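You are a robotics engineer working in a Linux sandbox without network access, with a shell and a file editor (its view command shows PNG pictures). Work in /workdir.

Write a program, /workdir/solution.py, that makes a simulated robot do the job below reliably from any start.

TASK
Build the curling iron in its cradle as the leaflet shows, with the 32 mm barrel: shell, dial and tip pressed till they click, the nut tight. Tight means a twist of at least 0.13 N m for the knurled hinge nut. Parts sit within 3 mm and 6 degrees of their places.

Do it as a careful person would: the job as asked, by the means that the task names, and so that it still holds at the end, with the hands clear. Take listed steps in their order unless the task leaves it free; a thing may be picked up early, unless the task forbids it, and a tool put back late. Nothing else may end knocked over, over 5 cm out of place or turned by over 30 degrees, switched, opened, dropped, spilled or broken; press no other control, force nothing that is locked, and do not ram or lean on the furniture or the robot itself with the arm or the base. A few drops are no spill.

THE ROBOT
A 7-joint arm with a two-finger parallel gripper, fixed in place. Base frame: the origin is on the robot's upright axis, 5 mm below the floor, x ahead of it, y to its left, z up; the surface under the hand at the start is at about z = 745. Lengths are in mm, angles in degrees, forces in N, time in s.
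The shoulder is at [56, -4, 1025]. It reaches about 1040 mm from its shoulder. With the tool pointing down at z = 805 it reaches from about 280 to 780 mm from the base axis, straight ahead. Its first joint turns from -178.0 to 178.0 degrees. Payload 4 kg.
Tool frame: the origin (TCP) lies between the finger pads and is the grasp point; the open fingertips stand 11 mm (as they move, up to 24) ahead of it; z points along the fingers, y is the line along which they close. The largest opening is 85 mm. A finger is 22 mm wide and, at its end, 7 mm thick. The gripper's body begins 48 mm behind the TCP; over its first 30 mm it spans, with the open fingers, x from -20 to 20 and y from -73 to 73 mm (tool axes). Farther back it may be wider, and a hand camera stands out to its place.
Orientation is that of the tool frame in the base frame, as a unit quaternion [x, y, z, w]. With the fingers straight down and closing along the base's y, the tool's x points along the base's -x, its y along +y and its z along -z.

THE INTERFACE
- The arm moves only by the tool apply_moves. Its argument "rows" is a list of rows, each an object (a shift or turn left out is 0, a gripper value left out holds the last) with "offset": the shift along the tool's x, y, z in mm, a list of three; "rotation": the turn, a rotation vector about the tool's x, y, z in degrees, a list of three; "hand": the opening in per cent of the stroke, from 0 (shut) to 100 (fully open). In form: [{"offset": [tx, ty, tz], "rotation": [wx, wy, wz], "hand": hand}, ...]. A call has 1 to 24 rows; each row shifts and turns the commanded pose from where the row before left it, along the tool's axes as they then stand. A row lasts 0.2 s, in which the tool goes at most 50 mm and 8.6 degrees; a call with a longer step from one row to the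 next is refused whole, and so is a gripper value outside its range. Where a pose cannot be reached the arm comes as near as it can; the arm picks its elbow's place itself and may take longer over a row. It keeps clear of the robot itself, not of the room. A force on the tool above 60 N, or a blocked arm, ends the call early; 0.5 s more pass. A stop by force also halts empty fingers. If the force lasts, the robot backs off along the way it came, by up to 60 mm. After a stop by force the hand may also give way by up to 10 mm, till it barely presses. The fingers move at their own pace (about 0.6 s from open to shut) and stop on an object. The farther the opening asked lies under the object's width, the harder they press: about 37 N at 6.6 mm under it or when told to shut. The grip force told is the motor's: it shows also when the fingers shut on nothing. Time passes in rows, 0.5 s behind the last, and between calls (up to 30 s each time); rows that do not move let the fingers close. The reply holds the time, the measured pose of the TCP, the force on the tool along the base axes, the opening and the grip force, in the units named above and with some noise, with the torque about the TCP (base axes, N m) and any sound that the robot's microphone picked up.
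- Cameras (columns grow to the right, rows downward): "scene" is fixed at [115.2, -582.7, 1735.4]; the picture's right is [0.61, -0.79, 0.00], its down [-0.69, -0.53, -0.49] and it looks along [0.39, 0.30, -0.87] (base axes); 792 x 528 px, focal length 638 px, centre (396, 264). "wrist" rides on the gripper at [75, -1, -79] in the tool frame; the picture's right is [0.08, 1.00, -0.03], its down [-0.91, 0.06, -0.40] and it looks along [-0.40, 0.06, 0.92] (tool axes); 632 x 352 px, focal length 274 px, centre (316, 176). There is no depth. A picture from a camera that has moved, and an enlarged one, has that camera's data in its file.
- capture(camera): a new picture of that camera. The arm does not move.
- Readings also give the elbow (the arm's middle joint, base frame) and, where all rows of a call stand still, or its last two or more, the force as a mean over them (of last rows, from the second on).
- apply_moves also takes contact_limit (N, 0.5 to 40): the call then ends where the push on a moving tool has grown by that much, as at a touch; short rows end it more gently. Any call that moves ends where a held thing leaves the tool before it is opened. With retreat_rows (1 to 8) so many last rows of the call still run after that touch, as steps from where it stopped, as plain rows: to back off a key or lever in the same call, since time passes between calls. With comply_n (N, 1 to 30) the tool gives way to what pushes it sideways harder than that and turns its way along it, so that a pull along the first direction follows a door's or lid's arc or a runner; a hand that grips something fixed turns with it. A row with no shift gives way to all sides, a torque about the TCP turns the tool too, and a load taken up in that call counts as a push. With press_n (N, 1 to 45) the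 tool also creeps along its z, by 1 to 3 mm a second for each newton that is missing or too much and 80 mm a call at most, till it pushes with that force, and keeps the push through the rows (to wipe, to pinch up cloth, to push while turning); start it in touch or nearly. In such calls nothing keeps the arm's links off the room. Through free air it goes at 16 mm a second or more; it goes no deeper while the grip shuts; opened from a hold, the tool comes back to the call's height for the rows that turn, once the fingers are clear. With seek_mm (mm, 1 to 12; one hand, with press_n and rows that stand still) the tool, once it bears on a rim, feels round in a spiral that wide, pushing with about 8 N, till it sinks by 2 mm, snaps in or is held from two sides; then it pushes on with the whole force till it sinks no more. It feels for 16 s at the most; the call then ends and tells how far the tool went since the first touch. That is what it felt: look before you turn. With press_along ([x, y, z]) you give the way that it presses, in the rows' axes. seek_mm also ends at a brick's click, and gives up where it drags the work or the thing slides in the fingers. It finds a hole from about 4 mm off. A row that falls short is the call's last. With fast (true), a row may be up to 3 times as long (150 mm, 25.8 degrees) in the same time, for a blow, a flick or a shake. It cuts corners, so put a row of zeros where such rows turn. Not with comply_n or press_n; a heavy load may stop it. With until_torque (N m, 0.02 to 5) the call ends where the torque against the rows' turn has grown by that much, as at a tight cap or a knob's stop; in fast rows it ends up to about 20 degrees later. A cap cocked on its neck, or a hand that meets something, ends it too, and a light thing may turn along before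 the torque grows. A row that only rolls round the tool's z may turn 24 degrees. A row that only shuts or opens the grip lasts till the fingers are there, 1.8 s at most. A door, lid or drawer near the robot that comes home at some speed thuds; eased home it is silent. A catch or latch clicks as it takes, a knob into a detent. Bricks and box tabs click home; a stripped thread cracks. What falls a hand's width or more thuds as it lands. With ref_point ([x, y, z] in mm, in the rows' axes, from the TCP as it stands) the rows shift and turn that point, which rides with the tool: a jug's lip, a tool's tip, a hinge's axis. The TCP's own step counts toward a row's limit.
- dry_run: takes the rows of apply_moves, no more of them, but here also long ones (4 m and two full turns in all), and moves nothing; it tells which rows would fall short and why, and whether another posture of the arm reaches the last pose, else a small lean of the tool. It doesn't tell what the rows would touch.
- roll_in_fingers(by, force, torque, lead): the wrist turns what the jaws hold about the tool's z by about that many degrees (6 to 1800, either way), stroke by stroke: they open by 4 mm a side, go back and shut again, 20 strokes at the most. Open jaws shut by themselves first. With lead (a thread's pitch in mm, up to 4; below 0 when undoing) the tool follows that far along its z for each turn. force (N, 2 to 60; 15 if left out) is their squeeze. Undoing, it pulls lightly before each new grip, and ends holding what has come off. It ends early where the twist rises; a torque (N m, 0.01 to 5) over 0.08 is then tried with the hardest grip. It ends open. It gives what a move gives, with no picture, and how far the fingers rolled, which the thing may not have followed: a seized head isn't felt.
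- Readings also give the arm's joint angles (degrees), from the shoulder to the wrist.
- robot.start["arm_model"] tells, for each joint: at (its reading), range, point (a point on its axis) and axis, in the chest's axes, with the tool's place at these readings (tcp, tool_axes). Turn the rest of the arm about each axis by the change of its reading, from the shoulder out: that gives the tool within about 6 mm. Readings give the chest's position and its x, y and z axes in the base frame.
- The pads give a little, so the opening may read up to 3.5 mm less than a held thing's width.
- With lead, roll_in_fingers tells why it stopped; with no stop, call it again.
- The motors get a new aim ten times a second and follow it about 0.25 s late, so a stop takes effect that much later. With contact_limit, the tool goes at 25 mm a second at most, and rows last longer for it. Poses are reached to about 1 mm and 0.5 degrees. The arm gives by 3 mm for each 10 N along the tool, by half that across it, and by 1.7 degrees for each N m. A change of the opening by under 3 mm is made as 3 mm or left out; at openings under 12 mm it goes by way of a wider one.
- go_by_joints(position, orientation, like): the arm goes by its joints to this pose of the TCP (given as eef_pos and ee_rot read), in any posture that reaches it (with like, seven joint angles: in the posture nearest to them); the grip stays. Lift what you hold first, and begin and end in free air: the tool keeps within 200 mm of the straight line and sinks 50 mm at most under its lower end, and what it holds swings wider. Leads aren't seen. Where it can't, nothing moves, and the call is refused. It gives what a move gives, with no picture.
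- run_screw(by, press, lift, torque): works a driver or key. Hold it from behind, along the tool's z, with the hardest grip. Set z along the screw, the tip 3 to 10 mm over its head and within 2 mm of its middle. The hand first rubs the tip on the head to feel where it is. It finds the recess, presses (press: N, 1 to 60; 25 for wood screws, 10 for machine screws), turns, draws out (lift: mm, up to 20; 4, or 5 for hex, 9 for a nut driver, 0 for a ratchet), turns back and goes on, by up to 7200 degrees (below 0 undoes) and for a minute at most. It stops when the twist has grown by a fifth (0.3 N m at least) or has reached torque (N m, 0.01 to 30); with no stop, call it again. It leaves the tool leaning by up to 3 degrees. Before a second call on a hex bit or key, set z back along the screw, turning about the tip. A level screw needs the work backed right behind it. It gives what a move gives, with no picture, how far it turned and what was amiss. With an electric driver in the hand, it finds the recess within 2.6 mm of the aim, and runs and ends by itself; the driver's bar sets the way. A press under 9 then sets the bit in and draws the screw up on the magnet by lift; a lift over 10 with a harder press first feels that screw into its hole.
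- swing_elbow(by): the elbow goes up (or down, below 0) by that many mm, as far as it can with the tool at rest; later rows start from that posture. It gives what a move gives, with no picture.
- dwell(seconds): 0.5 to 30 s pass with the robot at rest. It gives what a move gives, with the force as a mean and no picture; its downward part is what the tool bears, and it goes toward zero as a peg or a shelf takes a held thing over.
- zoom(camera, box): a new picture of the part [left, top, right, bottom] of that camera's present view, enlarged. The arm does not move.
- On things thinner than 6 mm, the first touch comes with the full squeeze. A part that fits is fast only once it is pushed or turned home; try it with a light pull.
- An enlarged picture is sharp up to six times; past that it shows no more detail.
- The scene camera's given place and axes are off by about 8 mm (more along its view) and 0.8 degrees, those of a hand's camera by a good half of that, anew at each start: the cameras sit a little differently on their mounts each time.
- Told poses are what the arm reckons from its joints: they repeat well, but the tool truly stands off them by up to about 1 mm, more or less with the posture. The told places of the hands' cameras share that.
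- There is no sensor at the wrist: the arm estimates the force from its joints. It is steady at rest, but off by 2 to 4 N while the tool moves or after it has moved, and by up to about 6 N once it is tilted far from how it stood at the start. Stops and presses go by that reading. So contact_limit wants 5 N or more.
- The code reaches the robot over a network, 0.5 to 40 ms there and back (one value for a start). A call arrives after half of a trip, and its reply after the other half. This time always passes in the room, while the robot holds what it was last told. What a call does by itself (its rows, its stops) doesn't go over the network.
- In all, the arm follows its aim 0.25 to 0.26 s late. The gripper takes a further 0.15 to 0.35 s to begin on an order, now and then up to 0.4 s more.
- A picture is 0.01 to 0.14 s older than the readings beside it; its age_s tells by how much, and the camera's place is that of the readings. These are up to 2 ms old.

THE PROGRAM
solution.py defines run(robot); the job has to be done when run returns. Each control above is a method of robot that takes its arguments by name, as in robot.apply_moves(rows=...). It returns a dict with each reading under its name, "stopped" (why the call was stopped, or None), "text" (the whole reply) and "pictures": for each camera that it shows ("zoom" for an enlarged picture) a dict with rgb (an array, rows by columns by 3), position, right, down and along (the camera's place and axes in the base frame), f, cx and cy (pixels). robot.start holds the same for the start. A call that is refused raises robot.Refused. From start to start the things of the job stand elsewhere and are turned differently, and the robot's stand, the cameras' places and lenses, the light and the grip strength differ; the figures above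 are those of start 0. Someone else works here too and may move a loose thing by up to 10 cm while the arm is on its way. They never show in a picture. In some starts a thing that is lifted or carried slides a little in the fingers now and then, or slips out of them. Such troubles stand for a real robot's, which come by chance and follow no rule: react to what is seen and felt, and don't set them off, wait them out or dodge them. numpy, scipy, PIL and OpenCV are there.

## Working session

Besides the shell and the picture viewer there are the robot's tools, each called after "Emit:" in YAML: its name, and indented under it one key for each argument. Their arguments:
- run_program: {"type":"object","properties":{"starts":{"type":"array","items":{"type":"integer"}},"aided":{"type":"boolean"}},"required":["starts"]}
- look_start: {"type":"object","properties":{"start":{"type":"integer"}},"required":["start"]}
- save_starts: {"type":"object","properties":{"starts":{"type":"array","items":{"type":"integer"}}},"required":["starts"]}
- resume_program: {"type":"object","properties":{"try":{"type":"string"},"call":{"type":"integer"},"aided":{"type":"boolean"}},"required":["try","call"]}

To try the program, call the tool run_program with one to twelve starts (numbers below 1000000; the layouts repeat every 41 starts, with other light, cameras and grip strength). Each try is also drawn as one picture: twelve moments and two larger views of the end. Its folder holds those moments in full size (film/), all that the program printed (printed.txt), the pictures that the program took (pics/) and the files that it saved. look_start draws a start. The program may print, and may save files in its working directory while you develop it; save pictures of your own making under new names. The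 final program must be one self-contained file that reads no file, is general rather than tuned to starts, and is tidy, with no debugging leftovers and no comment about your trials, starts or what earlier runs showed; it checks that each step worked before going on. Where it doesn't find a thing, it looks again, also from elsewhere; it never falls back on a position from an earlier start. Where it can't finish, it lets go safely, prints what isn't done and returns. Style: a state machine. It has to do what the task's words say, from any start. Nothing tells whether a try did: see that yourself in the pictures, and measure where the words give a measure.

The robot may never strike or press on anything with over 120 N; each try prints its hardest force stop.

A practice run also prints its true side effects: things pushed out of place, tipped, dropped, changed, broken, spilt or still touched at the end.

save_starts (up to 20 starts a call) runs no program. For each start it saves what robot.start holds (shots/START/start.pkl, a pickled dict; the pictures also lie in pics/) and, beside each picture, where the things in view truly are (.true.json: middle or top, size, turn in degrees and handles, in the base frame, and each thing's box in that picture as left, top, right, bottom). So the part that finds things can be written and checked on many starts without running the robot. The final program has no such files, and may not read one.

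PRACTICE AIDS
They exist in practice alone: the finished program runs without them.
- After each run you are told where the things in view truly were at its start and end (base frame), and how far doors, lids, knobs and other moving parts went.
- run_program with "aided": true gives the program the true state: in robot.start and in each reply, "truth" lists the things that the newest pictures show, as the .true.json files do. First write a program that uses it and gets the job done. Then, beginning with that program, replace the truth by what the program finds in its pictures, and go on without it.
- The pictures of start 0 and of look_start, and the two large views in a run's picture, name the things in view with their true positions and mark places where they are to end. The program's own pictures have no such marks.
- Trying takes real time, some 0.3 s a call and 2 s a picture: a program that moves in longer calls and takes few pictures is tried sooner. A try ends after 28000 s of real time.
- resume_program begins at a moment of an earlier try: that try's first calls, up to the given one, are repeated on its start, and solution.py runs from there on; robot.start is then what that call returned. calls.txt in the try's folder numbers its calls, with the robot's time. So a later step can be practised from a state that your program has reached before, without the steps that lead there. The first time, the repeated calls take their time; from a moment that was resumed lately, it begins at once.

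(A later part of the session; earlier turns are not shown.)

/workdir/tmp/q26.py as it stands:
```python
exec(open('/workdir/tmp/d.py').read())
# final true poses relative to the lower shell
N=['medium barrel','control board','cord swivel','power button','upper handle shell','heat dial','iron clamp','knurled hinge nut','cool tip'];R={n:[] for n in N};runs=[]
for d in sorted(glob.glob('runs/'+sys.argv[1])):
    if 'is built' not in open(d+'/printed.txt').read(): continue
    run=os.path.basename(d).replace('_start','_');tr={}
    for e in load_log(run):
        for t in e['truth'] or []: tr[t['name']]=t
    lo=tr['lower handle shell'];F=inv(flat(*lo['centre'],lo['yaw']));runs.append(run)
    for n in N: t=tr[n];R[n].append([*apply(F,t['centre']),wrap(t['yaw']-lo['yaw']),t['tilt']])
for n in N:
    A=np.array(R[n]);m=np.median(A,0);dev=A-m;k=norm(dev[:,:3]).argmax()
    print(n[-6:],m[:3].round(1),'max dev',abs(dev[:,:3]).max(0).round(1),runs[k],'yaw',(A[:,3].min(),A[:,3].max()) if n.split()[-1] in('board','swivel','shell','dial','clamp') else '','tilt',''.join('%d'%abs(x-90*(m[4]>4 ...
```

```bash
cd /workdir && cat src/job.py
```

```text
# ---------------------------------------------------------------- the job

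NUT_TORQUE = .26    # N m; twice what counts as tight, since the arm only estimates it
PATIENCE = 7        # setbacks with one part before the job is given up


class Job:
    """A state machine: each state is a method that returns the next state, or raises Trouble."""

    def __init__(self, robot):
        self.arm = Arm(robot)
        self.bench = Bench(self.arm.kinematics)
        self.todo = list(STEPS)
        self.overview = []      # the newest shots of the whole table
        self.side = 1           # which way round the camera looked for them
        self.grasp = None       # how the part is, or is to be, taken
        self.held = None        # the pose of the held part in the tool frame
        self.goal = None        # the tool's pose at which the part is gripped, or is in its seat
        self.last_seen = self.arm.pose      # where to begin looking for a part that is gone
        self.failed = []        # grasps that went wrong
        self.missed = []        # poses at which the part wasn't, on a closer look
        self.setbacks = 0
        self.faults = set()     # parts that were put in, but are not as they should be

    @property
    def part(self):
        return self.todo[0]

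    def next_part(self):
        self.todo.pop(0)
        self.setbacks, self.missed = 0, []

    def forget_part(self):
        self.last_seen = self.bench.at.pop(self.part)
        self.missed.append(self.last_seen)

    def run(self):
        state = self.find_cradle
        while state:
            try:
                state = state()
            except (Trouble, self.arm.robot.Refused) as trouble:
                print(f'{state.__name__}: {trouble}')
                self.setbacks += 1
                state = None if state == self.finish else self.recover if self.setbacks < PATIENCE + 3 else self.finish
        undone = ', '.join(part.name for part in STEPS if part in (*self.faults, *self.todo))
        print(f'Not done: {undone}.' if undone else 'The curling iron is built.')

    # ------------------------------------------------------------ moving and looking

    def load(self):
        """What rides with the tool, as (shape, pose in the tool frame)."""
        hand = [(hand_shape(round(self.arm.gap)), np.eye(4))]
        return hand if self.held is None else hand + [(self.part.shape, self.held)]

    def travel(self, T):
        """Go to a pose over all that is in the way; gently, if something is held."""
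        arm = self.arm
        for path in self.bench.route(arm.aim, T, self.load()):
            if self.held is not None:
                path = [S for A, B in zip([arm.aim, *path], path) for S in straight(A, B, 22, 8)]
            if norm(change(arm.aim, path[-1])) > 1:
                arm.follow(path)
        arm.raise_elbow()

    def behind(self, shots, thing):
        """These shots, with all that may hide the thing in them."""
        hand, *held = [(shape, self.arm.pose @ T) for shape, T in self.load()]
        for shot in shots:
            shot.hiders = [hand] + (held if thing in self.bench.at else []) + self.bench.others(thing, COLUMN)
        return shots

    def close_ups(self, thing, T, margin=6, piece=None):
        return self.behind(self.arm.shots(apply(T, (piece or thing.shape).cloud), margin), thing)

    def overlook(self, radius, azimuth):
        """A picture from high above, with the camera looking sideways."""
        self.travel(self.arm.kinematics.from_polar((radius, azimuth, self.bench.table + 380, 90 * self.side, 0, 0)))
        return self.arm.shot()

    def survey(self):
        """Pictures of the whole table, from the other side each time."""
        self.side = -self.side
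        self.arm.shut()
        self.overview = [self.overlook(560, azimuth + 8 * self.side) for azimuth in range(65, -101, -15)]

    def chart(self, shots, corner=(-180, -1020), size=(1224, 1728)):
        for shot in shots:
            shot.cam = shot.told @ self.arm.camera_fix
            shot.hiders[1:] = [(LEAFLET.shape, self.bench.at[LEAFLET])] if LEAFLET in self.bench.at else []
        return Chart(shots, self.bench.table, self.bench.outline, corner, size)

    def chart_cradle(self, shots, height=0):
        plate = apply(self.bench.at[CRADLE], CRADLE.shape.hull[4:8])
        return Chart(shots, plate[0, 2] + height, np.float32(plate[:, :2]), plate.mean(0)[:2] - 210, (420, 420))

    def locate(self, thing, chart, face=np.eye(4)):
        """Look at the likeliest places of a thing in enlarged pictures, and give the best fit."""
        best, taken = Fit(None, 0, 0, None), self.bench.others(thing)
        for T in chart.candidates(thing, taken, face)[:3]:
            cloud = apply(T, thing.shape.cloud)
            views = [s for s in chart.shots if s.shows(cloud).any()]
            if views and best.share < thing.sure:
                view = max(views, key=lambda s: s.shows(cloud, 10).mean() / norm(s.cam[:3, 3] - cloud.mean(0)) ** .5)
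                self.travel(view.hiders[0][1])
                fit = match(self.close_ups(thing, T, 35 if len(thing.flips) > 1 else 15), thing, thing.variants(T))
                doubt = .15 * sum([tilt(fit.pose) > 20, self.bench.inland([fit.pose[:3, 3]]) < 0,
                                   *(norm((fit.pose - K)[:3, 3]) < 6 for K in self.missed)])
                if fit.share - doubt > best.share and not covered(thing, fit.pose, taken):
                    best = fit._replace(share=fit.share - doubt)
        return best

    def track_down(self, thing, chart):
        """The best fit of a thing that may lie on any face, on the table or on the plate of the cradle."""
        best = Fit(None, 0, 0, None)
        for ground, face in product((chart, self.chart_cradle(chart.shots)), (np.eye(4), *thing.tumbled)):
            if best.share < thing.sure:
                best = max(best, self.locate(thing, ground, face), key=lambda fit: fit.share)
        return best

    def note(self, thing, fit):
        """Take a fit for the thing's place if it is good enough to be worth a closer look."""
        if fit.share > thing.sure - .22:
            self.bench.at[thing] = fit.pose

    def sight(self, poses):
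        """Measure the part where it was last seen. Tells whether it lies there, in one of these poses."""
        part = self.part
        shots = self.close_ups(part, poses[0])
        fit = match(shots, part, poses)
        if fit.share > part.sure:
            self.bench.at[part] = by_pointer(shots[0], fit.pose) if part is DIAL and tilt(fit.pose) < 20 else fit.pose
        return fit.share > part.sure

    def sight_cradle(self):
        """Measure the cradle from this posture of the arm, and with it all that is built so far."""
        at = self.bench.at
        fit = refine(self.behind([self.arm.shot()], CRADLE), CRADLE.shape, at[CRADLE], (.7, .7, .5, 0, 0, .1))
        shift = fit.pose @ inv(at[CRADLE])
        for thing in [CRADLE, *(part for part in STEPS if part not in self.todo)]:
            at[thing] = shift @ at[thing]

    def sight_host(self):
        """Measure what the held part goes onto."""
        part, T = self.part, self.bench.at[self.part.host]
        shape = part.peg or part.host.shape
        shots = self.close_ups(part.host, T, piece=part.peg)
        fit = refine(shots, shape, search(shots, shape, T, part.play), part.play)
        if fit.share > .7:
            self.bench.at[part.host] = fit.pose

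    def sight_held(self):
        """Measure the part in the fingers. Tells how far it has slid there, as six numbers in the tool frame."""
        part = self.part
        shots, tool = self.close_ups(part, self.arm.pose @ self.held), self.arm.pose
        for shot in shots:
            shot.cam = shots[-1].cam
        T, pads, (roll, pitch), spin = tool @ self.held, tool @ flat(z=18), part.sag, .2 * (not part.round)
        fit = refine(shots, part.shape, T, (1, .3, 0, roll, pitch, spin), pads)
        T = search(shots, part.shape, T, (6, 0, 6, 24 * roll, 6, 0), pads)
        loose = refine(shots, part.shape, T, (3, .3, 3, 6 * roll, 3, spin), pads, widths=(2, 1.2, .6, .3))
        slid = np.zeros(6)
        if loose.share > fit.share + .08:
            fit, slid = loose, change(tool @ self.held, loose.pose, pads)
        if fit.share < .5:
            raise Trouble(f'the {part.name} does not lie in the fingers as it should')
        self.held = inv(tool) @ (by_pointer(shots[0], fit.pose) if part is DIAL else fit.pose)
        return slid

    def from_two_sides(self, part, T):
        """The fit of a part that lies on the cradle within a few mm and degrees of this pose."""
        at, local, shots = self.bench.at, inv(self.bench.at[CRADLE]) @ T, []
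        outward = np.sign(at[CRADLE][:3, 1] @ (at[CRADLE][:3, 3] - self.arm.kinematics.column))
        middle = apply(local, part.shape.cloud)[:, 0].mean()
        for x, y in ((-50, -62), (50, -12)):
            self.travel(at[CRADLE] @ down((middle + x, y * outward, 130), 90 * outward))
            if not shots:
                self.sight_cradle()
            shots += self.close_ups(part, T)
        T, turn = at[CRADLE] @ local, 250 / norm(part.shape.hull).max()
        starts = [T, search(shots, part.shape, T, (3, 3, 6, 0, turn, 0))]
        return max((refine(shots, part.shape, T, (3, 3, 3, 1, 3, 2 * (not part.round))) for T in starts),
                   key=lambda fit: fit.share)

    def sight_built(self, part, leeway=1):
        """Measure a part that is put in. Tells whether it is in its place, and whether it lies flush."""
        fit = self.from_two_sides(part, self.seat(part))
        at, seat = self.bench.at, self.seat(part)
        off, d = apply(fit.pose, part.shape.hull) - apply(seat, part.shape.hull), change(seat, fit.pose)
        placed = fit.share > part.sure - .1 and norm(off.mean(0)) < 3.3 * leeway and norm(d[3:]) < 6 * leeway
        flush = placed and off[:, 2].max() < 2 and abs(d[4]) < 3
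        at[part] = moved(seat, seat, d * (1, 1, 0, 0, 0, 1)) if placed else fit.pose
        return placed, flush

    def press_down(self, part, force):
        """Press on a part that is put in, with the shut fingers. A light touch also draws it to the middle of its seat."""
        arm = self.arm
        arm.shut()
        above = raised(self.seat(part) @ down(part.top, 180), fingertips(0) + 14)
        self.travel(above)
        arm.line(raised(above, -18), step=1.6, contact_limit=6)
        if force > 6:
            arm.push(-Z, force)
        else:
            arm.line(flat(*1.5 * (self.seat(part) - self.bench.at[part])[:2, 3]) @ arm.aim, step=.5)
        arm.line(raised(above, 30), step=9)

    def prop_boot(self):
        """Wedge the shut fingers under the swivel's boot, lift it, and let it down level."""
        arm = self.arm
        for yaw in (0, -15, 15, -30, 30):
            end = self.seat(SWIVEL) @ flat(41, yaw=yaw)
            under = end @ down((-3, 0, -5), 180, 40) @ flat(-11, 0, -fingertips(0))
            beside, above = (moved(under, end, (x, 0, z, 0, 0, 0)) for x, z in ((7, 0), (32, 28)))
            if self.bench.reaches(under, above, raised(above, 60)) and self.bench.room(hand_shape(0), beside, SWIVEL) > 0:
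                self.travel(above)
                if arm.line(beside, step=6, contact_limit=8):
                    arm.line(under, step=1.5, contact_limit=6)
                    for T, step in ((raised(arm.aim, 5), 1), (arm.aim, .3), (beside, .3)):
                        arm.line(T, step=step)
                arm.line(above, step=6)
                return

    def make_sit(self, part):
        """Look at a part that is put in, and press it down where it stands proud. Tells whether it is in its place."""
        placed, flush = self.sight_built(part, 1.6 if part is CLAMP else 1)     # the nut is going to level the clamp
        for force in (6, 6) if part is SWIVEL else (15, 35):
            off = change(self.seat(part), self.bench.at[part])
            if part.top and norm(off[:2]) < 3 and (not flush or part is SWIVEL and off[0] > .4):
                self.press_down(part, force)
                placed, flush = self.sight_built(part)
        return placed

    def seat(self, part):
        return self.bench.at[part.host] @ pose(part.seat)

    def goal_for(self, held):
        """The tool's pose with the part in its seat; one that is the same all round goes in with the camera toward the tip."""
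        seat = self.seat(self.part)
        if self.part in (BUTTON, NUT):
            seat = seat @ flat(yaw=180 - heading(inv(held)[:, 0]))
        return seat @ inv(held)

    def drawback(self, grasp):
        """What speaks against a grasp: that it went wrong before, or that the arm can't put the part in with it."""
        cost = 30 * sum(grasp is other for other in self.failed)
        if grasp.final:
            goal = self.goal_for(inv(grasp.tool))
            above = raised(goal, 70)
            cost += 60 * (self.bench.room(hand_shape(grasp.opening), above) < 14 or not self.bench.reaches(goal, above))
        return cost

    @property
    def way(self):
        return self.bench.at[self.part.host][:3, :3] @ self.part.way

    def short_of_goal(self, distance):
        return pose(-distance * self.way) @ self.goal

    @property
    def missing(self):
        """How far the held part still is from its seat."""
        return (self.goal - self.arm.pose)[:3, 3] @ self.way

    @property
    def astray(self):
        """How far the tool is to the side of its way to the goal."""
        return (self.arm.pose - self.short_of_goal(self.missing))[:3, 3]

    @property
    def clicked(self):
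        return 'snap' in self.arm.heard

    # ------------------------------------------------------------ states

    def find_cradle(self):
        arm, bench, k = self.arm, self.bench, self.arm.kinematics
        arm.line(raised(arm.aim, bench.table + 350 - arm.aim[2, 3]))
        arm.jump(k.from_polar((470, -20, bench.table + 350, -30, 0, 0)))
        self.survey()
        bench.at.pop(LEAFLET, None)
        chart = self.chart(self.overview, (100, -900), (900, 1260))
        for thing in (CRADLE, LEAFLET):
            found = chart.candidates(thing, bench.others(thing))
            if not found:
                raise Trouble(f'the {thing.name} is not in sight')
            bench.at[thing] = found[0]
        T = search(self.overview, CRADLE.shape, bench.at[CRADLE], (8, 8, 12, 0, 0, 1.5))
        bench.at[CRADLE] = refine(self.overview, CRADLE.shape, T, (9, 9, 9, 0, 0, 2), widths=(3, 2, 1)).pose
        return self.calibrate_camera

    def calibrate_camera(self):
        arm, bench = self.arm, self.bench
        middle = apply(bench.at[CRADLE], (30, -25, 130))
        azimuth = heading(middle - arm.kinematics.column)
        arm.open(85)
        shots = []
        for spin, pitch in ((-145, 0), (-90, 22), (-90, -22), (-30, 0), (30, 0), (90, 22), (90, -22), (145, 0)):
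            self.travel(down(middle, azimuth + spin, pitch))
< truncated lines 301-306 >
... arm.shut()
        return self.take_stock

    def take_stock(self):
        bench = self.bench
        T = bench.at.pop(LEAFLET)
        found = self.chart(self.overview, T[:2, 3] - 300, (600, 600)).candidates(LEAFLET, count=2)
        bench.at[LEAFLET] = found[0] if found else T
        bench.outline = table_outline(self.overview, bench.at[CRADLE])
        chart = self.chart(self.overview)
        for thing in PLAINEST_FIRST:
            self.note(thing, self.locate(thing, chart))
        missing = [thing for thing in PLAINEST_FIRST if thing not in bench.at]
        if missing:
            self.survey()
            chart = self.chart(self.overview)
        for thing in missing:
            self.note(thing, self.track_down(thing, chart))
        self.todo[-1:-1] = [spare for spare in SPARES if spare in bench.at and bench.off_lane(spare, bench.at[spare]) < 2]
        return self.approach

    def look_for_part(self):
        """Look round the place where the part was last, then over the whole table."""
        last = self.last_seen
        radius, azimuth, *_ = self.arm.kinematics.polar(down(last[:3, 3], 0))
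        self.arm.shut()
        shots = [self.overlook(np.clip(radius, 350, 560), azimuth + turn * self.side) for turn in (-10, 5, 20)]
        fit = self.track_down(self.part, self.chart(shots, last[:2, 3] - 300, (600, 600)))
        if fit.share < self.part.sure:
            self.survey()
            fit = max(fit, self.track_down(self.part, self.chart(self.overview)), key=lambda fit: fit.share)
        self.note(self.part, fit)
        return self.approach if fit.share > self.part.sure else self.look_on_work

    def look_on_work(self):
        """A part that fell onto the work may lie at any height there, and askew."""
        bench, part = self.bench, self.part
        shots = []
        for x in (-60, 130):
            self.travel(bench.at[CRADLE] @ down((x, -40, 190), 90))
            shots += self.behind([self.arm.shot()], part)
        charts = [self.chart_cradle(shots, height) for height in range(6, 50, 8)]
        poses = [T for chart in charts for T in chart.candidates(part, bench.others(part), count=3)[:1]]
        fits = [fit for T in poses for fit in match_perched(shots, part, T)]
        fits.sort(key=lambda fit: -fit.share ** 3 * fit.count)
        for T in [fit.pose for fit in fits[:2]] + ([self.seat(part)] if part.host else []):
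            fit = self.from_two_sides(part, T)
            if fit.share > part.sure + .05 and fit.count > 60:
                bench.at[part] = fit.pose
                break
        if part not in bench.at:
            raise Trouble(f'the {part.name} is not in sight')
        return self.approach

    def approach(self):
        arm, bench, part = self.arm, self.bench, self.part
        if part not in bench.at:
            return self.look_for_part
        self.grasp = bench.grasp(part, bench.at[part], drawback=self.drawback)
        if not self.grasp:
            self.forget_part()
            raise Trouble(f'the {part.name} cannot be reached')
        arm.open(self.grasp.opening)
        self.goal = bench.at[part] @ self.grasp.tool
        self.travel(backed(self.goal, 90))
        for near in (False, True):
            before = bench.at[part]
            if near:
                arm.line(backed(self.goal, 35), contact_limit=12)
            there = self.sight([before] if near else part.variants(before))
            if not there or norm(change(before, bench.at[part])[3:]) > 12:
                arm.line(backed(self.goal, 90))
                if there and self.setbacks < PATIENCE:
                    self.setbacks += .25
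                    return self.approach
                self.forget_part()
                raise Trouble(f'the {part.name} is no longer where it was')
            self.goal = bench.at[part] @ self.grasp.tool
        return self.take

    def take(self):
        arm, part, grasp = self.arm, self.part, self.grasp
        arm.settle(backed(self.goal, 30), self.goal[:3, 2])
        free = arm.line(self.goal, contact_limit=10) or norm((self.goal - arm.pose)[:3, 3]) < 2
        if free:
            arm.shut()
        under, over = (3, 2) if grasp.final else (grasp.width / 2, 15)
        if not free or not -under < arm.gap - grasp.width < over:
            self.failed.append(grasp)
            arm.open(grasp.opening)
            arm.line(backed(self.goal, 60))
            raise Trouble(f'the fingers did not get hold of the {part.name}')
        T = self.bench.at.pop(part)
        off = change(arm.pose, self.goal)
        self.held = pose(off[:3] * (1, 0, 1)) @ inv(self.goal) @ T
        if part in SPARES:
            return self.shift_aside
        arm.line(raised(arm.aim, 25), step=13)
        return self.carry if grasp.final and self.sits_well(self.sight_held()) else self.set_down

    def sits_well(self, slid):
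        """Whether a part that slid so far in the fingers can still be put in."""
        return not slid.any() or self.part is not NUT and norm(slid[:3]) < 4 and norm(slid[3:]) < 6

    def shift_aside(self):
        """Slide a spare barrel out of the tip's lane, by no more than it takes."""
        arm, bench, spare = self.arm, self.bench, self.part
        tool, load = arm.aim, [(spare.shape, self.held), (hand_shape(self.grasp.opening), np.eye(4))]
        for distance, direction in product(range(6, 40, 3), range(0, 360, 15)):
            T = pose(distance * rot(direction * Z)[:, 0]) @ arm.aim
            if (bench.off_lane(spare, T @ self.held) > 6 and bench.reaches(T)
                    and all(bench.room(shape, T @ K) > 3 for shape, K in load)):
                tool = T
                break
        bench.at[spare], self.held = tool @ self.held, None
        self.next_part()
        try:
            arm.line(raised(tool, 1), step=4, contact_limit=20)
        finally:
            arm.open(self.grasp.opening)
            arm.line(backed(arm.aim, 70), step=20)
        return self.approach

    def set_down(self):
        """Put the part on a free place of the table, to take it afresh."""
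        arm, bench, part = self.arm, self.bench, self.part
        T = bench.free_place(part, self.held, arm.aim, self.grasp)
        tool = T @ inv(self.held)
        self.travel(raised(tool, 20))
        arm.line(raised(tool, -3), step=3, contact_limit=7)
        arm.open(self.grasp.opening)
        self.last_seen, self.held = T, None
        if tilt(T) < 1:
            bench.at[part] = T
        arm.line(backed(arm.aim, 60), step=12)
        self.setbacks += .5
        return self.inspect if self.setbacks < PATIENCE else self.finish

    def carry(self):
        self.goal = self.goal_for(self.held)
        self.travel(raised(self.short_of_goal(self.part.entry), 30 if self.part is TIP else 18))
        if not self.sits_well(self.sight_held()):
            raise Trouble(f'the {self.part.name} slid in the fingers')
        self.sight_cradle()
        if self.part.play:
            self.sight_host()
        self.goal = self.goal_for(self.held)
        return self.insert

    def insert(self):
        """Ease the part in; where it bears on a rim, lift it and try again a little to the side and turned."""
        arm, part = self.arm, self.part
        grid = np.array(list(product(np.arange(-2.4, 2.5, .2), repeat=2))) @ across(self.way)
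        chance, turns, clear = np.exp(-norm(grid) / .6), cycle((0, 1, -1, 0, 2, -2)), part.entry
        arm.heard = ''
        for attempt in range(1, 25):
            spot, turn = grid[chance.argmax()], next(turns) * part.slack * (clear < 20)
            start = moved(self.short_of_goal(clear), self.seat(part), (0, 0, 0, 0, 0, turn))
            arm.settle(pose(spot) @ start, self.way)
            arm.line(pose((clear + 4 - part.rest) * self.way) @ arm.aim, step=1.2, contact_limit=6)
            if part.rest + .8 < self.missing < part.snug:
                arm.push(self.way, 11)
            if self.missing < part.rest + 1.6:
                return getattr(self, part.fastening)
            if self.missing < clear - 7:
                chance = np.exp(-norm(grid - spot) / .6)
            for tried, weight in ((self.astray, .85), (spot, .5)):
                chance *= 1 - weight * np.exp(-(norm(grid - tried) / .5) ** 4)
            clear = self.missing + 2.5
            arm.line(pose(-2.5 * self.way) @ arm.aim)
            if attempt % 4 == 2 and self.sight_held().any():
                self.goal, chance = self.goal_for(self.held), np.exp(-norm(grid) / .6)
                clear = self.missing + 1
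        arm.line(pose((self.missing - part.entry - 3) * self.way) @ arm.aim, step=3)
        raise Trouble(f'the {part.name} does not go in')

    def twist(self):
        """Work the button down its tight pin, turning it to and fro."""
        arm, pin = self.arm, self.goal @ self.held
        for _ in range(14):
            start, before, advance = arm.aim, self.missing, 1.5 * self.way - .5 * self.astray
            turns = enumerate((8, 16, 8, 0, -8, -16, -8, 0), 1)
            path = [pose(advance * i / 8) @ moved(start, pin, (0, 0, 0, 0, 0, turn)) for i, turn in turns]
            if not arm.follow(path, contact_limit=40) or self.missing < -.8 or before - .15 < self.missing < .3:
                break
        return self.release

    def press(self):
        for force in self.part.forces:
            if not self.clicked:
                self.arm.push(self.way, force)
        if self.part is not TIP:
            return self.release
        if not self.clicked:
            self.arm.line(self.short_of_goal(TIP.entry + 3), step=3)
            raise Trouble('the tip does not click')
        return self.straighten

    def straighten(self):
        """Swing the barrel, which the nut drags along a little, back into line by its tip."""
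        at = self.bench.at
        aside = (inv(at[CRADLE]) @ self.arm.pose @ self.held)[1, 3]
        swing = moved(np.eye(4), at[BARREL], (0, 0, 0, 0, 0, np.degrees(aside / -TIP.seat[0])))
        self.arm.line(swing @ self.arm.pose, step=1)
        self.goal, at[BARREL] = swing @ self.goal, swing @ at[BARREL]
        return self.release

    def lay(self):
        """Lower the clamp. It rolls in the fingers unfelt if its ring has caught on the stud, so look first."""
        self.sight_held()
        ring = apply(self.goal @ self.held, (0, 0, 0)) - self.seat(CLAMP)[:3, 3]
        if ring[2] > 2.8:
            self.arm.line(raised(self.arm.aim, 25), step=5)
            raise Trouble('the ring of the clamp missed the stud')
        self.arm.line(pose((self.missing + 2) * self.way) @ self.arm.aim, step=1.2, contact_limit=6)
        return self.release

    def screw(self):
        """Turn the nut till fresh grips with the full twist move it no farther; the pads may creep a little.

        The hand tends to ride up as it rolls, so it is set back onto the nut between the rounds.
        """
        arm, stalls = self.arm, 0
        height, stud = self.missing, (arm.pose @ self.held)[:2, 3]
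        for _ in range(12):
            reply = arm.call('roll_in_fingers', by=540, force=20, torque=NUT_TORQUE, lead=1)
            arm.aim, height = arm.pose, max(.5, height - reply['fingers rolled'] / 360)
            if 'torque asked for' in (reply['stopped'] or ''):
                stalls += (reply['fingers rolled'] < 10) + (reply['fingers rolled'] < 45)
            if stalls >= 2:
                break
            arm.open(self.grasp.opening)
            arm.line(down((*stud, self.goal[2, 3] + height), heading(arm.aim[:, 0])), step=2, contact_limit=8)
        else:
            self.faults.add(NUT)
        return self.release

    def let_go(self):
        arm = self.arm
        arm.line(arm.pose, step=3)
        arm.open(self.grasp.width + 8)
        self.bench.at[self.part], self.held = self.goal @ self.held, None
        arm.line(raised(arm.aim, 25), step=9)
        arm.line(raised(arm.aim, 35))

    def release(self):
        self.let_go()
        return self.check

    def check(self):
        """See that the part sits, or has clicked; if not, press it down from above.

        A loose part that won't sit is taken afresh. One that may be fast is left, as the whole iron would come along.
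        """
        part = self.part
        self.arm.shut()
        if part.fastening == 'press':
            for force in (30, 40):
                if not self.clicked:
                    self.press_down(part, force)
            done, fast = self.clicked, self.sight_built(part)[1]
        else:
            done, fast = self.make_sit(part), part is NUT and NUT not in self.faults
        if not done and not fast:
            self.faults.discard(part)
            raise Trouble(f'the {part.name} does not sit as it should')
        if not done:
            self.faults.add(part)
        self.next_part()
        return self.inspect

    def inspect(self):
        """Before the shell is closed, and at the end, see that earlier parts have not shifted."""
        if not self.todo:
            self.faults |= {part for part in (UPPER, BARREL, CLAMP, TIP) if not self.sight_built(part)[0]}
            return self.level_swivel
        if self.part is UPPER:
            self.faults = {part for part in (BOARD, SWIVEL) if not self.make_sit(part)}
            self.bench.at[BOARD] = self.seat(BOARD)     # where the upper shell is going to hold it
        return self.approach

    def level_swivel(self):
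        """The swivel tips toward its heavy boot as the iron is worked on, so it is set level last of all."""
        placed, flush = self.sight_built(SWIVEL)
        for _ in range(3):
            if not flush:
                self.prop_boot()
                placed, flush = self.sight_built(SWIVEL)
        if not placed:
            self.faults.add(SWIVEL)
        return self.finish

    def recover(self):
        """After trouble: put down what is held, and look afresh."""
        arm = self.arm
        if self.held is not None:
            arm.rest()
            if arm.gap > self.grasp.width / 2:
                return self.set_down
            self.held, self.last_seen = None, arm.pose @ self.held
        if self.todo and self.part in SPARES and self.setbacks > 2:
            self.next_part()
        if self.setbacks >= PATIENCE or not self.todo:
            return self.finish
        if self.bench.outline is None:
            return self.find_cradle
        return self.approach

    def finish(self):
        """Draw back from the work. What is still held is first lowered till it rests."""
        arm = self.arm
        if self.held is not None:
            arm.line(raised(arm.aim, self.bench.table - arm.aim[2, 3]), step=4, contact_limit=7)
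            self.goal = arm.pose
            self.let_go()
        radius, azimuth, _, spin, _, _ = arm.kinematics.polar(arm.aim)
        self.travel(arm.kinematics.from_polar((420, azimuth, self.bench.table + 300, np.clip(spin, -120, 120), 0, 0)))


def run(robot):
    Job(robot).run()
```

```bash
cd /workdir && python3 tmp/q26.py '059*' | tail -30
```

```text
barrel [-143.8    0.5   -7. ] max dev [1.3 1.3 1. ] 059_225 yaw  tilt 00000000000
 board [13.   0.5  1. ] max dev [0.6 0.7 1. ] 059_230 yaw (np.float64(0.0), np.float64(0.0)) tilt 00000000000
swivel [99.   0.1 -8. ] max dev [0.7 1.  1. ] 059_227 yaw (np.float64(-1.0), np.float64(1.0)) tilt 03132432223
button [43.4  0.7  5. ] max dev [0.8 1.1 0. ] 059_220 yaw  tilt 00000000010
 shell [14.1 -0.1  1. ] max dev [1.1 0.6 1. ] 059_227 yaw (np.float64(-1.0), np.float64(1.0)) tilt 00000000000
t dial [-16.4   0.4  17. ] max dev [0.8 1.1 0. ] 059_221 yaw (np.float64(-1.0), np.float64(1.0)) tilt 00000000000
 clamp [-66.9 -16.6   2. ] max dev [2.1 0.7 0. ] 059_220 yaw (np.float64(-1.0), np.float64(0.0)) tilt 00010110101
ge nut [-87.7   0.1  21. ] max dev [0.8 1.2 1. ] 059_228 yaw  tilt 00000000000
ol tip [-243.6    0.3   -7. ] max dev [2.3 3.2 1. ] 059_229 yaw  tilt 00000000000
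```

Emit:
run_program:
  starts: [246,247,248,249,250,251,252,253,254,255,256,257]
  aided: true

```text
start 246: the program ran to its end; ended at 1070 s after 765 calls; force stops 0; side effects: none; picture: runs/062_start246/film.png
truly, at the start (base frame, mm): lower handle shell middle [649.0, -541.0, 769.0], turned -119.0 degrees; medium barrel middle [582.0, 131.0, 761.0], turned 78.0 degrees; control board middle [418.0, -504.0, 763.0], turned -120.0 degrees; cord swivel middle [647.0, -274.0, 754.0], turned 130.0 degrees; power button middle [550.0, -446.0, 754.0], turned 54.0 degrees; iron clamp middle [392.0, -220.0, 758.0], turned -77.0 degrees; upper handle shell middle [498.0, -544.0, 753.0], turned -114.0 degrees; heat dial middle [640.0, 15.0, 752.0], turned 147.0 degrees; knurled hinge nut middle [487.0, 310.0, 752.0], turned 162.0 degrees; cool tip middle [453.0, 186.0, 760.0], turned -147.0 degrees
truly, at the end (base frame, mm): lower handle shell middle [582.0, -242.0, 786.0], turned -98.0 degrees; medium barrel middle [602.0, -100.0, 779.0], turned -162.0 degrees; cord swivel middle [568.0, -340.0, 778.0], turned -98.0 degrees; iron clamp middle [575.0, -174.0, 788.0], turned -99.0 degrees; upper handle shell middle [580.0, -256.0, 787.0], turned -98.0 degrees; heat dial middle [585.0, -226.0, 803.0], turned -98.0 degrees; knurled hinge nut middle [594.0, -155.0, 808.0], turned -115.0 degrees; cool tip middle [616.0, -1.0, 779.0], turned -12.0 degrees
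398 upper shell carry: stopped in row 8: the held thing left the tool; the commanded pose is now the measured one
437 upper shell take: the upper shell does not lie in the fingers as it should
765  The curling iron is built.
cpu 77

start 247: the program ran to its end; ended at 1088 s after 778 calls; force stops 0; side effects: none; picture: runs/062_start247/film.png
truly, at the start (base frame, mm): lower handle shell middle [555.0, -524.0, 765.0], turned 100.0 degrees; medium barrel middle [517.0, 282.0, 757.0], turned 91.0 degrees; control board middle [397.0, -456.0, 758.0], turned 124.0 degrees; cord swivel middle [324.0, -371.0, 749.0], turned -83.0 degrees; power button middle [399.0, 121.0, 750.0], turned -108.0 degrees; iron clamp middle [377.0, -111.0, 754.0], turned 107.0 degrees; upper handle shell middle [725.0, -413.0, 749.0], turned -129.0 degrees; heat dial middle [377.0, 191.0, 747.0], turned -119.0 degrees; knurled hinge nut middle [444.0, -369.0, 747.0], turned 62.0 degrees; cool tip middle [341.0, 275.0, 756.0], turned -139.0 degrees
truly, at the end (base frame, mm): lower handle shell middle [542.0, -159.0, 782.0], turned -93.0 degrees; medium barrel middle [549.0, -15.0, 775.0], turned -93.0 degrees; cord swivel middle [538.0, -258.0, 774.0], turned -92.0 degrees; power button middle [541.0, -202.0, 787.0], turned -16.0 degrees; iron clamp middle [529.0, -92.0, 784.0], turned -93.0 degrees; upper handle shell middle [541.0, -172.0, 783.0], turned -92.0 degrees; heat dial middle [544.0, -142.0, 799.0], turned -93.0 degrees; knurled hinge nut middle [546.0, -71.0, 803.0], turned 149.0 degrees; leaflet middle [752.0, -81.0, 873.0], turned -90.0 degrees
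450 upper shell approach: the upper shell is no longer where it was
778  The curling iron is built.
cpu 64

start 248: the program ran to its end; ended at 1062 s after 772 calls; force stops 0; side effects: none; picture: runs/062_start248/film.png
truly, at the start (base frame, mm): lower handle shell middle [357.0, -253.0, 763.0], turned -27.0 degrees; medium barrel middle [485.0, 352.0, 755.0], turned 91.0 degrees; control board middle [376.0, -341.0, 756.0], turned -44.0 degrees; cord swivel middle [512.0, -389.0, 747.0], turned -114.0 degrees; power button middle [462.0, 499.0, 748.0], turned -158.0 degrees; iron clamp middle [307.0, 35.0, 752.0], turned -85.0 degrees; upper handle shell middle [376.0, -559.0, 747.0], turned -158.0 degrees; heat dial middle [439.0, 143.0, 745.0], turned -97.0 degrees; knurled hinge nut middle [588.0, -192.0, 745.0], turned -18.0 degrees; cool tip middle [348.0, 448.0, 754.0], turned -143.0 degrees
truly, at the end (base frame, mm): lower handle shell middle [526.0, -84.0, 780.0], turned -93.0 degrees; medium barrel middle [533.0, 60.0, 773.0], turned -169.0 degrees; cord swivel middle [522.0, -183.0, 772.0], turned -93.0 degrees; power button middle [525.0, -128.0, 785.0], turned -71.0 degrees; iron clamp middle [513.0, -16.0, 782.0], turned -93.0 degrees; upper handle shell middle [526.0, -98.0, 781.0], turned -93.0 degrees; heat dial middle [528.0, -68.0, 797.0], turned -93.0 degrees; knurled hinge nut middle [530.0, 4.0, 801.0], turned 71.0 degrees; cool tip middle [537.0, 160.0, 772.0], turned -56.0 degrees; leaflet middle [758.0, -151.0, 871.0], turned -82.0 degrees
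772  The curling iron is built.
cpu 59

start 249: the program ran to its end; ended at 463 s after 392 calls; force stops 0; side effects: none; picture: runs/062_start249/film.png
truly, at the start (base frame, mm): lower handle shell middle [355.0, -708.0, 757.0], turned -11.0 degrees; medium barrel middle [636.0, -7.0, 749.0], turned 49.0 degrees; control board middle [318.0, -511.0, 750.0], turned -2.0 degrees; cord swivel middle [415.0, -104.0, 741.0], turned -51.0 degrees; power button middle [136.0, -463.0, 742.0], turned 93.0 degrees; iron clamp middle [290.0, -321.0, 746.0], turned -112.0 degrees; upper handle shell middle [463.0, -563.0, 741.0], turned -149.0 degrees; heat dial middle [274.0, -211.0, 739.0], turned -101.0 degrees; knurled hinge nut middle [235.0, -502.0, 739.0], turned -24.0 degrees; cool tip middle [577.0, 169.0, 748.0], turned 156.0 degrees
truly, at the end (base frame, mm): lower handle shell middle [355.0, -708.0, 757.0], turned -11.0 degrees; medium barrel middle [636.0, -7.0, 749.0], turned 49.0 degrees; control board middle [318.0, -511.0, 750.0], turned -2.0 degrees; cord swivel middle [415.0, -104.0, 741.0], turned -51.0 degrees; power button middle [136.0, -463.0, 742.0], turned 93.0 degrees; iron clamp middle [290.0, -321.0, 746.0], turned -112.0 degrees; upper handle shell middle [463.0, -563.0, 741.0], turned -149.0 degrees; heat dial middle [274.0, -211.0, 739.0], turned -101.0 degrees; knurled hinge nut middle [235.0, -502.0, 739.0], turned -24.0 degrees; cool tip middle [577.0, 169.0, 748.0], turned 156.0 degrees
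180 lower shell look_on_work: the lower shell is not in sight
250 lower shell look_on_work: the lower shell is not in sight
321 lower shell look_on_work: the lower shell is not in sight
390 lower shell look_on_work: the lower shell is not in sight
392 lower shell Not done: lower shell, 32 mm barrel, board, swivel, button, upper shell, dial, clamp, nut, tip.
cpu 48

start 250: the program ran to its end; ended at 1002 s after 737 calls; force stops 0; side effects: none; picture: runs/062_start250/film.png
truly, at the start (base frame, mm): lower handle shell middle [323.0, -603.0, 763.0], turned -107.0 degrees; medium barrel middle [516.0, -159.0, 755.0], turned 48.0 degrees; control board middle [190.0, -719.0, 756.0], turned 68.0 degrees; cord swivel middle [125.0, -641.0, 747.0], turned -130.0 degrees; power button middle [499.0, 23.0, 748.0], turned 180.0 degrees; iron clamp middle [164.0, -348.0, 752.0], turned 55.0 degrees; upper handle shell middle [226.0, -796.0, 747.0], turned -117.0 degrees; heat dial middle [86.0, -689.0, 746.0], turned -33.0 degrees; knurled hinge nut middle [237.0, -361.0, 746.0], turned 161.0 degrees; cool tip middle [362.0, -68.0, 754.0], turned 176.0 degrees
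truly, at the end (base frame, mm): lower handle shell middle [293.0, -488.0, 780.0], turned -130.0 degrees; medium barrel middle [387.0, -379.0, 773.0], turned 163.0 degrees; cord swivel middle [229.0, -564.0, 772.0], turned -130.0 degrees; iron clamp middle [324.0, -427.0, 782.0], turned -131.0 degrees; upper handle shell middle [284.0, -499.0, 781.0], turned -130.0 degrees; heat dial middle [304.0, -476.0, 797.0], turned -131.0 degrees; knurled hinge nut middle [350.0, -421.0, 801.0], turned -149.0 degrees; cool tip middle [452.0, -303.0, 773.0], turned -33.0 degrees
127 lower shell approach: the lower shell is no longer where it was
737  The curling iron is built.
cpu 68

start 251: the program ran to its end; ended at 1043 s after 719 calls; force stops 0; side effects: none; picture: runs/062_start251/film.png
truly, at the start (base frame, mm): lower handle shell middle [279.0, -845.0, 769.0], turned 38.0 degrees; medium barrel middle [534.0, -82.0, 762.0], turned 61.0 degrees; control board middle [110.0, -596.0, 763.0], turned -124.0 degrees; cord swivel middle [-12.0, -763.0, 754.0], turned 26.0 degrees; power button middle [383.0, -101.0, 754.0], turned -63.0 degrees; iron clamp middle [237.0, -378.0, 758.0], turned 76.0 degrees; upper handle shell middle [176.0, -684.0, 753.0], turned -165.0 degrees; heat dial middle [21.0, -549.0, 752.0], turned -152.0 degrees; knurled hinge nut middle [370.0, -194.0, 752.0], turned -9.0 degrees; cool tip middle [351.0, -5.0, 760.0], turned 169.0 degrees
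truly, at the end (base frame, mm): lower handle shell middle [348.0, -457.0, 786.0], turned -122.0 degrees; medium barrel middle [424.0, -335.0, 779.0], turned -137.0 degrees; cord swivel middle [297.0, -541.0, 779.0], turned -121.0 degrees; iron clamp middle [369.0, -391.0, 788.0], turned -122.0 degrees; upper handle shell middle [341.0, -469.0, 788.0], turned -122.0 degrees; heat dial middle [357.0, -444.0, 803.0], turned -121.0 degrees; knurled hinge nut middle [395.0, -382.0, 808.0], turned 51.0 degrees; cool tip middle [477.0, -250.0, 779.0], turned -45.0 degrees
719  The curling iron is built.
cpu 68

start 252: the program ran to its end; ended at 1067 s after 775 calls; force stops 0; side effects: none; picture: runs/062_start252/film.png
truly, at the start (base frame, mm): lower handle shell middle [532.0, -698.0, 764.0], turned 114.0 degrees; medium barrel middle [534.0, 119.0, 756.0], turned 85.0 degrees; control board middle [281.0, -638.0, 757.0], turned -119.0 degrees; cord swivel middle [368.0, -529.0, 748.0], turned 135.0 degrees; power button middle [462.0, -595.0, 749.0], turned -21.0 degrees; iron clamp middle [295.0, -104.0, 753.0], turned -83.0 degrees; upper handle shell middle [271.0, -378.0, 748.0], turned 70.0 degrees; heat dial middle [357.0, 84.0, 747.0], turned 56.0 degrees; knurled hinge nut middle [368.0, 286.0, 747.0], turned 33.0 degrees; cool tip middle [446.0, 271.0, 755.0], turned 167.0 degrees
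truly, at the end (base frame, mm): lower handle shell middle [458.0, -296.0, 781.0], turned -105.0 degrees; medium barrel middle [494.0, -157.0, 774.0], turned -113.0 degrees; cord swivel middle [433.0, -392.0, 773.0], turned -104.0 degrees; iron clamp middle [459.0, -228.0, 783.0], turned -105.0 degrees; upper handle shell middle [454.0, -310.0, 782.0], turned -105.0 degrees; heat dial middle [463.0, -281.0, 798.0], turned -105.0 degrees; knurled hinge nut middle [480.0, -211.0, 802.0], turned 108.0 degrees; cool tip middle [519.0, -61.0, 774.0], turned -172.0 degrees; leaflet middle [646.0, -366.0, 872.0], turned -118.0 degrees
775  The curling iron is built.
cpu 63

start 253: the program ran to its end; ended at 1078 s after 790 calls; force stops 0; side effects: none; picture: runs/062_start253/film.png
truly, at the start (base frame, mm): lower handle shell middle [498.0, -455.0, 756.0], turned -116.0 degrees; medium barrel middle [534.0, -136.0, 748.0], turned 66.0 degrees; control board middle [49.0, -570.0, 750.0], turned -164.0 degrees; cord swivel middle [55.0, -672.0, 741.0], turned 9.0 degrees; power button middle [110.0, -628.0, 741.0], turned -98.0 degrees; iron clamp middle [219.0, -394.0, 745.0], turned 96.0 degrees; upper handle shell middle [303.0, -738.0, 740.0], turned -109.0 degrees; heat dial middle [334.0, -176.0, 739.0], turned -16.0 degrees; knurled hinge nut middle [349.0, -77.0, 739.0], turned -116.0 degrees; cool tip middle [434.0, 11.0, 747.0], turned -173.0 degrees
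truly, at the end (base frame, mm): lower handle shell middle [351.0, -475.0, 773.0], turned -125.0 degrees; medium barrel middle [433.0, -357.0, 766.0], turned 147.0 degrees; cord swivel middle [295.0, -556.0, 766.0], turned -124.0 degrees; power button middle [327.0, -512.0, 779.0], turned -42.0 degrees; iron clamp middle [375.0, -412.0, 775.0], turned -125.0 degrees; upper handle shell middle [343.0, -487.0, 775.0], turned -125.0 degrees; heat dial middle [361.0, -463.0, 790.0], turned -125.0 degrees; knurled hinge nut middle [401.0, -403.0, 795.0], turned -59.0 degrees; cool tip middle [490.0, -275.0, 766.0], turned -23.0 degrees
290 swivel take: stopped in row 2: the held thing left the tool; the commanded pose is now the measured one
790  The curling iron is built.
cpu 66

start 254: the program ran to its end; ended at 1049 s after 747 calls; force stops 0; side effects: none; picture: runs/062_start254/film.png
truly, at the start (base frame, mm): lower handle shell middle [291.0, -833.0, 765.0], turned 175.0 degrees; medium barrel middle [652.0, -142.0, 757.0], turned 47.0 degrees; control board middle [148.0, -510.0, 758.0], turned -142.0 degrees; cord swivel middle [116.0, -711.0, 749.0], turned -92.0 degrees; power button middle [409.0, -134.0, 750.0], turned -87.0 degrees; iron clamp middle [300.0, -317.0, 754.0], turned 49.0 degrees; upper handle shell middle [387.0, -647.0, 749.0], turned -131.0 degrees; heat dial middle [469.0, -40.0, 747.0], turned 109.0 degrees; knurled hinge nut middle [94.0, -630.0, 747.0], turned 97.0 degrees; cool tip middle [717.0, 22.0, 756.0], turned 149.0 degrees
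truly, at the end (base frame, mm): lower handle shell middle [428.0, -465.0, 782.0], turned -128.0 degrees; medium barrel middle [517.0, -353.0, 775.0], turned 142.0 degrees; cord swivel middle [367.0, -544.0, 774.0], turned -127.0 degrees; iron clamp middle [456.0, -403.0, 784.0], turned -129.0 degrees; upper handle shell middle [419.0, -476.0, 783.0], turned -128.0 degrees; heat dial middle [439.0, -453.0, 799.0], turned -129.0 degrees; knurled hinge nut middle [482.0, -396.0, 803.0], turned 151.0 degrees; cool tip middle [579.0, -274.0, 774.0], turned 114.0 degrees
747  The curling iron is built.
cpu 63

start 255: the program ran to its end; ended at 1037 s after 729 calls; force stops 0; side effects: none; picture: runs/062_start255/film.png
truly, at the start (base frame, mm): lower handle shell middle [709.0, -463.0, 757.0], turned -71.0 degrees; medium barrel middle [631.0, 194.0, 749.0], turned 71.0 degrees; control board middle [321.0, -497.0, 750.0], turned -113.0 degrees; cord swivel middle [491.0, -129.0, 741.0], turned 41.0 degrees; power button middle [453.0, -303.0, 742.0], turned 65.0 degrees; iron clamp middle [399.0, -141.0, 746.0], turned -104.0 degrees; upper handle shell middle [468.0, -517.0, 741.0], turned 62.0 degrees; heat dial middle [688.0, 0.0, 739.0], turned 163.0 degrees; knurled hinge nut middle [314.0, -339.0, 739.0], turned 96.0 degrees; cool tip middle [526.0, 311.0, 748.0], turned -164.0 degrees
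truly, at the end (base frame, mm): lower handle shell middle [567.0, -233.0, 774.0], turned -105.0 degrees; medium barrel middle [603.0, -94.0, 767.0], turned -133.0 degrees; cord swivel middle [542.0, -329.0, 766.0], turned -104.0 degrees; iron clamp middle [568.0, -165.0, 776.0], turned -105.0 degrees; upper handle shell middle [563.0, -247.0, 775.0], turned -104.0 degrees; heat dial middle [571.0, -217.0, 791.0], turned -105.0 degrees; knurled hinge nut middle [589.0, -148.0, 795.0], turned 172.0 degrees; cool tip middle [628.0, 2.0, 766.0], turned -101.0 degrees
572 nut approach: the nut is no longer where it was
729  The curling iron is built.
cpu 72

start 256: the program ran to its end; ended at 1068 s after 767 calls; force stops 0; side effects: none; picture: runs/062_start256/film.png
truly, at the start (base frame, mm): lower handle shell middle [504.0, -723.0, 769.0], turned 10.0 degrees; medium barrel middle [722.0, -58.0, 761.0], turned 58.0 degrees; control board middle [296.0, -523.0, 762.0], turned 142.0 degrees; cord swivel middle [510.0, -168.0, 753.0], turned -135.0 degrees; power button middle [356.0, -607.0, 754.0], turned -118.0 degrees; iron clamp middle [359.0, -348.0, 758.0], turned -134.0 degrees; upper handle shell middle [305.0, -673.0, 753.0], turned 141.0 degrees; heat dial middle [499.0, -70.0, 751.0], turned 83.0 degrees; knurled hinge nut middle [433.0, -577.0, 751.0], turned 44.0 degrees; cool tip middle [650.0, 143.0, 760.0], turned 145.0 degrees
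truly, at the end (base frame, mm): lower handle shell middle [529.0, -410.0, 786.0], turned -125.0 degrees; medium barrel middle [612.0, -292.0, 779.0], turned -138.0 degrees; cord swivel middle [473.0, -490.0, 778.0], turned -125.0 degrees; iron clamp middle [553.0, -346.0, 788.0], turned -125.0 degrees; upper handle shell middle [520.0, -421.0, 787.0], turned -125.0 degrees; heat dial middle [538.0, -397.0, 803.0], turned -125.0 degrees; knurled hinge nut middle [579.0, -338.0, 807.0], turned 100.0 degrees; cool tip middle [669.0, -211.0, 778.0], turned 144.0 degrees
289 swivel approach: the swivel is no longer where it was
488 dial carry: the dial slid in the fingers
767  The curling iron is built.
cpu 68

start 257: the program ran to its end; ended at 974 s after 693 calls; force stops 0; side effects: none; picture: runs/062_start257/film.png
truly, at the start (base frame, mm): lower handle shell middle [691.0, -428.0, 762.0], turned -137.0 degrees; medium barrel middle [492.0, 262.0, 754.0], turned 89.0 degrees; control board middle [355.0, -567.0, 755.0], turned -108.0 degrees; cord swivel middle [664.0, -241.0, 746.0], turned -23.0 degrees; power button middle [328.0, 130.0, 747.0], turned 104.0 degrees; iron clamp middle [380.0, -172.0, 751.0], turned 90.0 degrees; upper handle shell middle [498.0, -458.0, 746.0], turned -43.0 degrees; heat dial middle [353.0, 29.0, 744.0], turned -87.0 degrees; knurled hinge nut middle [424.0, -336.0, 744.0], turned -102.0 degrees; cool tip middle [315.0, 345.0, 753.0], turned -148.0 degrees; leaflet middle [801.0, -104.0, 870.0], turned -88.0 degrees
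truly, at the end (base frame, mm): lower handle shell middle [546.0, -135.0, 779.0], turned -87.0 degrees; medium barrel middle [537.0, 9.0, 772.0], turned -156.0 degrees; cord swivel middle [552.0, -234.0, 771.0], turned -86.0 degrees; power button middle [549.0, -178.0, 784.0], turned -164.0 degrees; iron clamp middle [525.0, -69.0, 781.0], turned -87.0 degrees; upper handle shell middle [546.0, -149.0, 780.0], turned -86.0 degrees; heat dial middle [545.0, -118.0, 796.0], turned -86.0 degrees; knurled hinge nut middle [540.0, -47.0, 800.0], turned -7.0 degrees; cool tip middle [531.0, 108.0, 772.0], turned -31.0 degrees; leaflet middle [801.0, -104.0, 870.0], turned -88.0 degrees
693  The curling iron is built.
cpu 61
```

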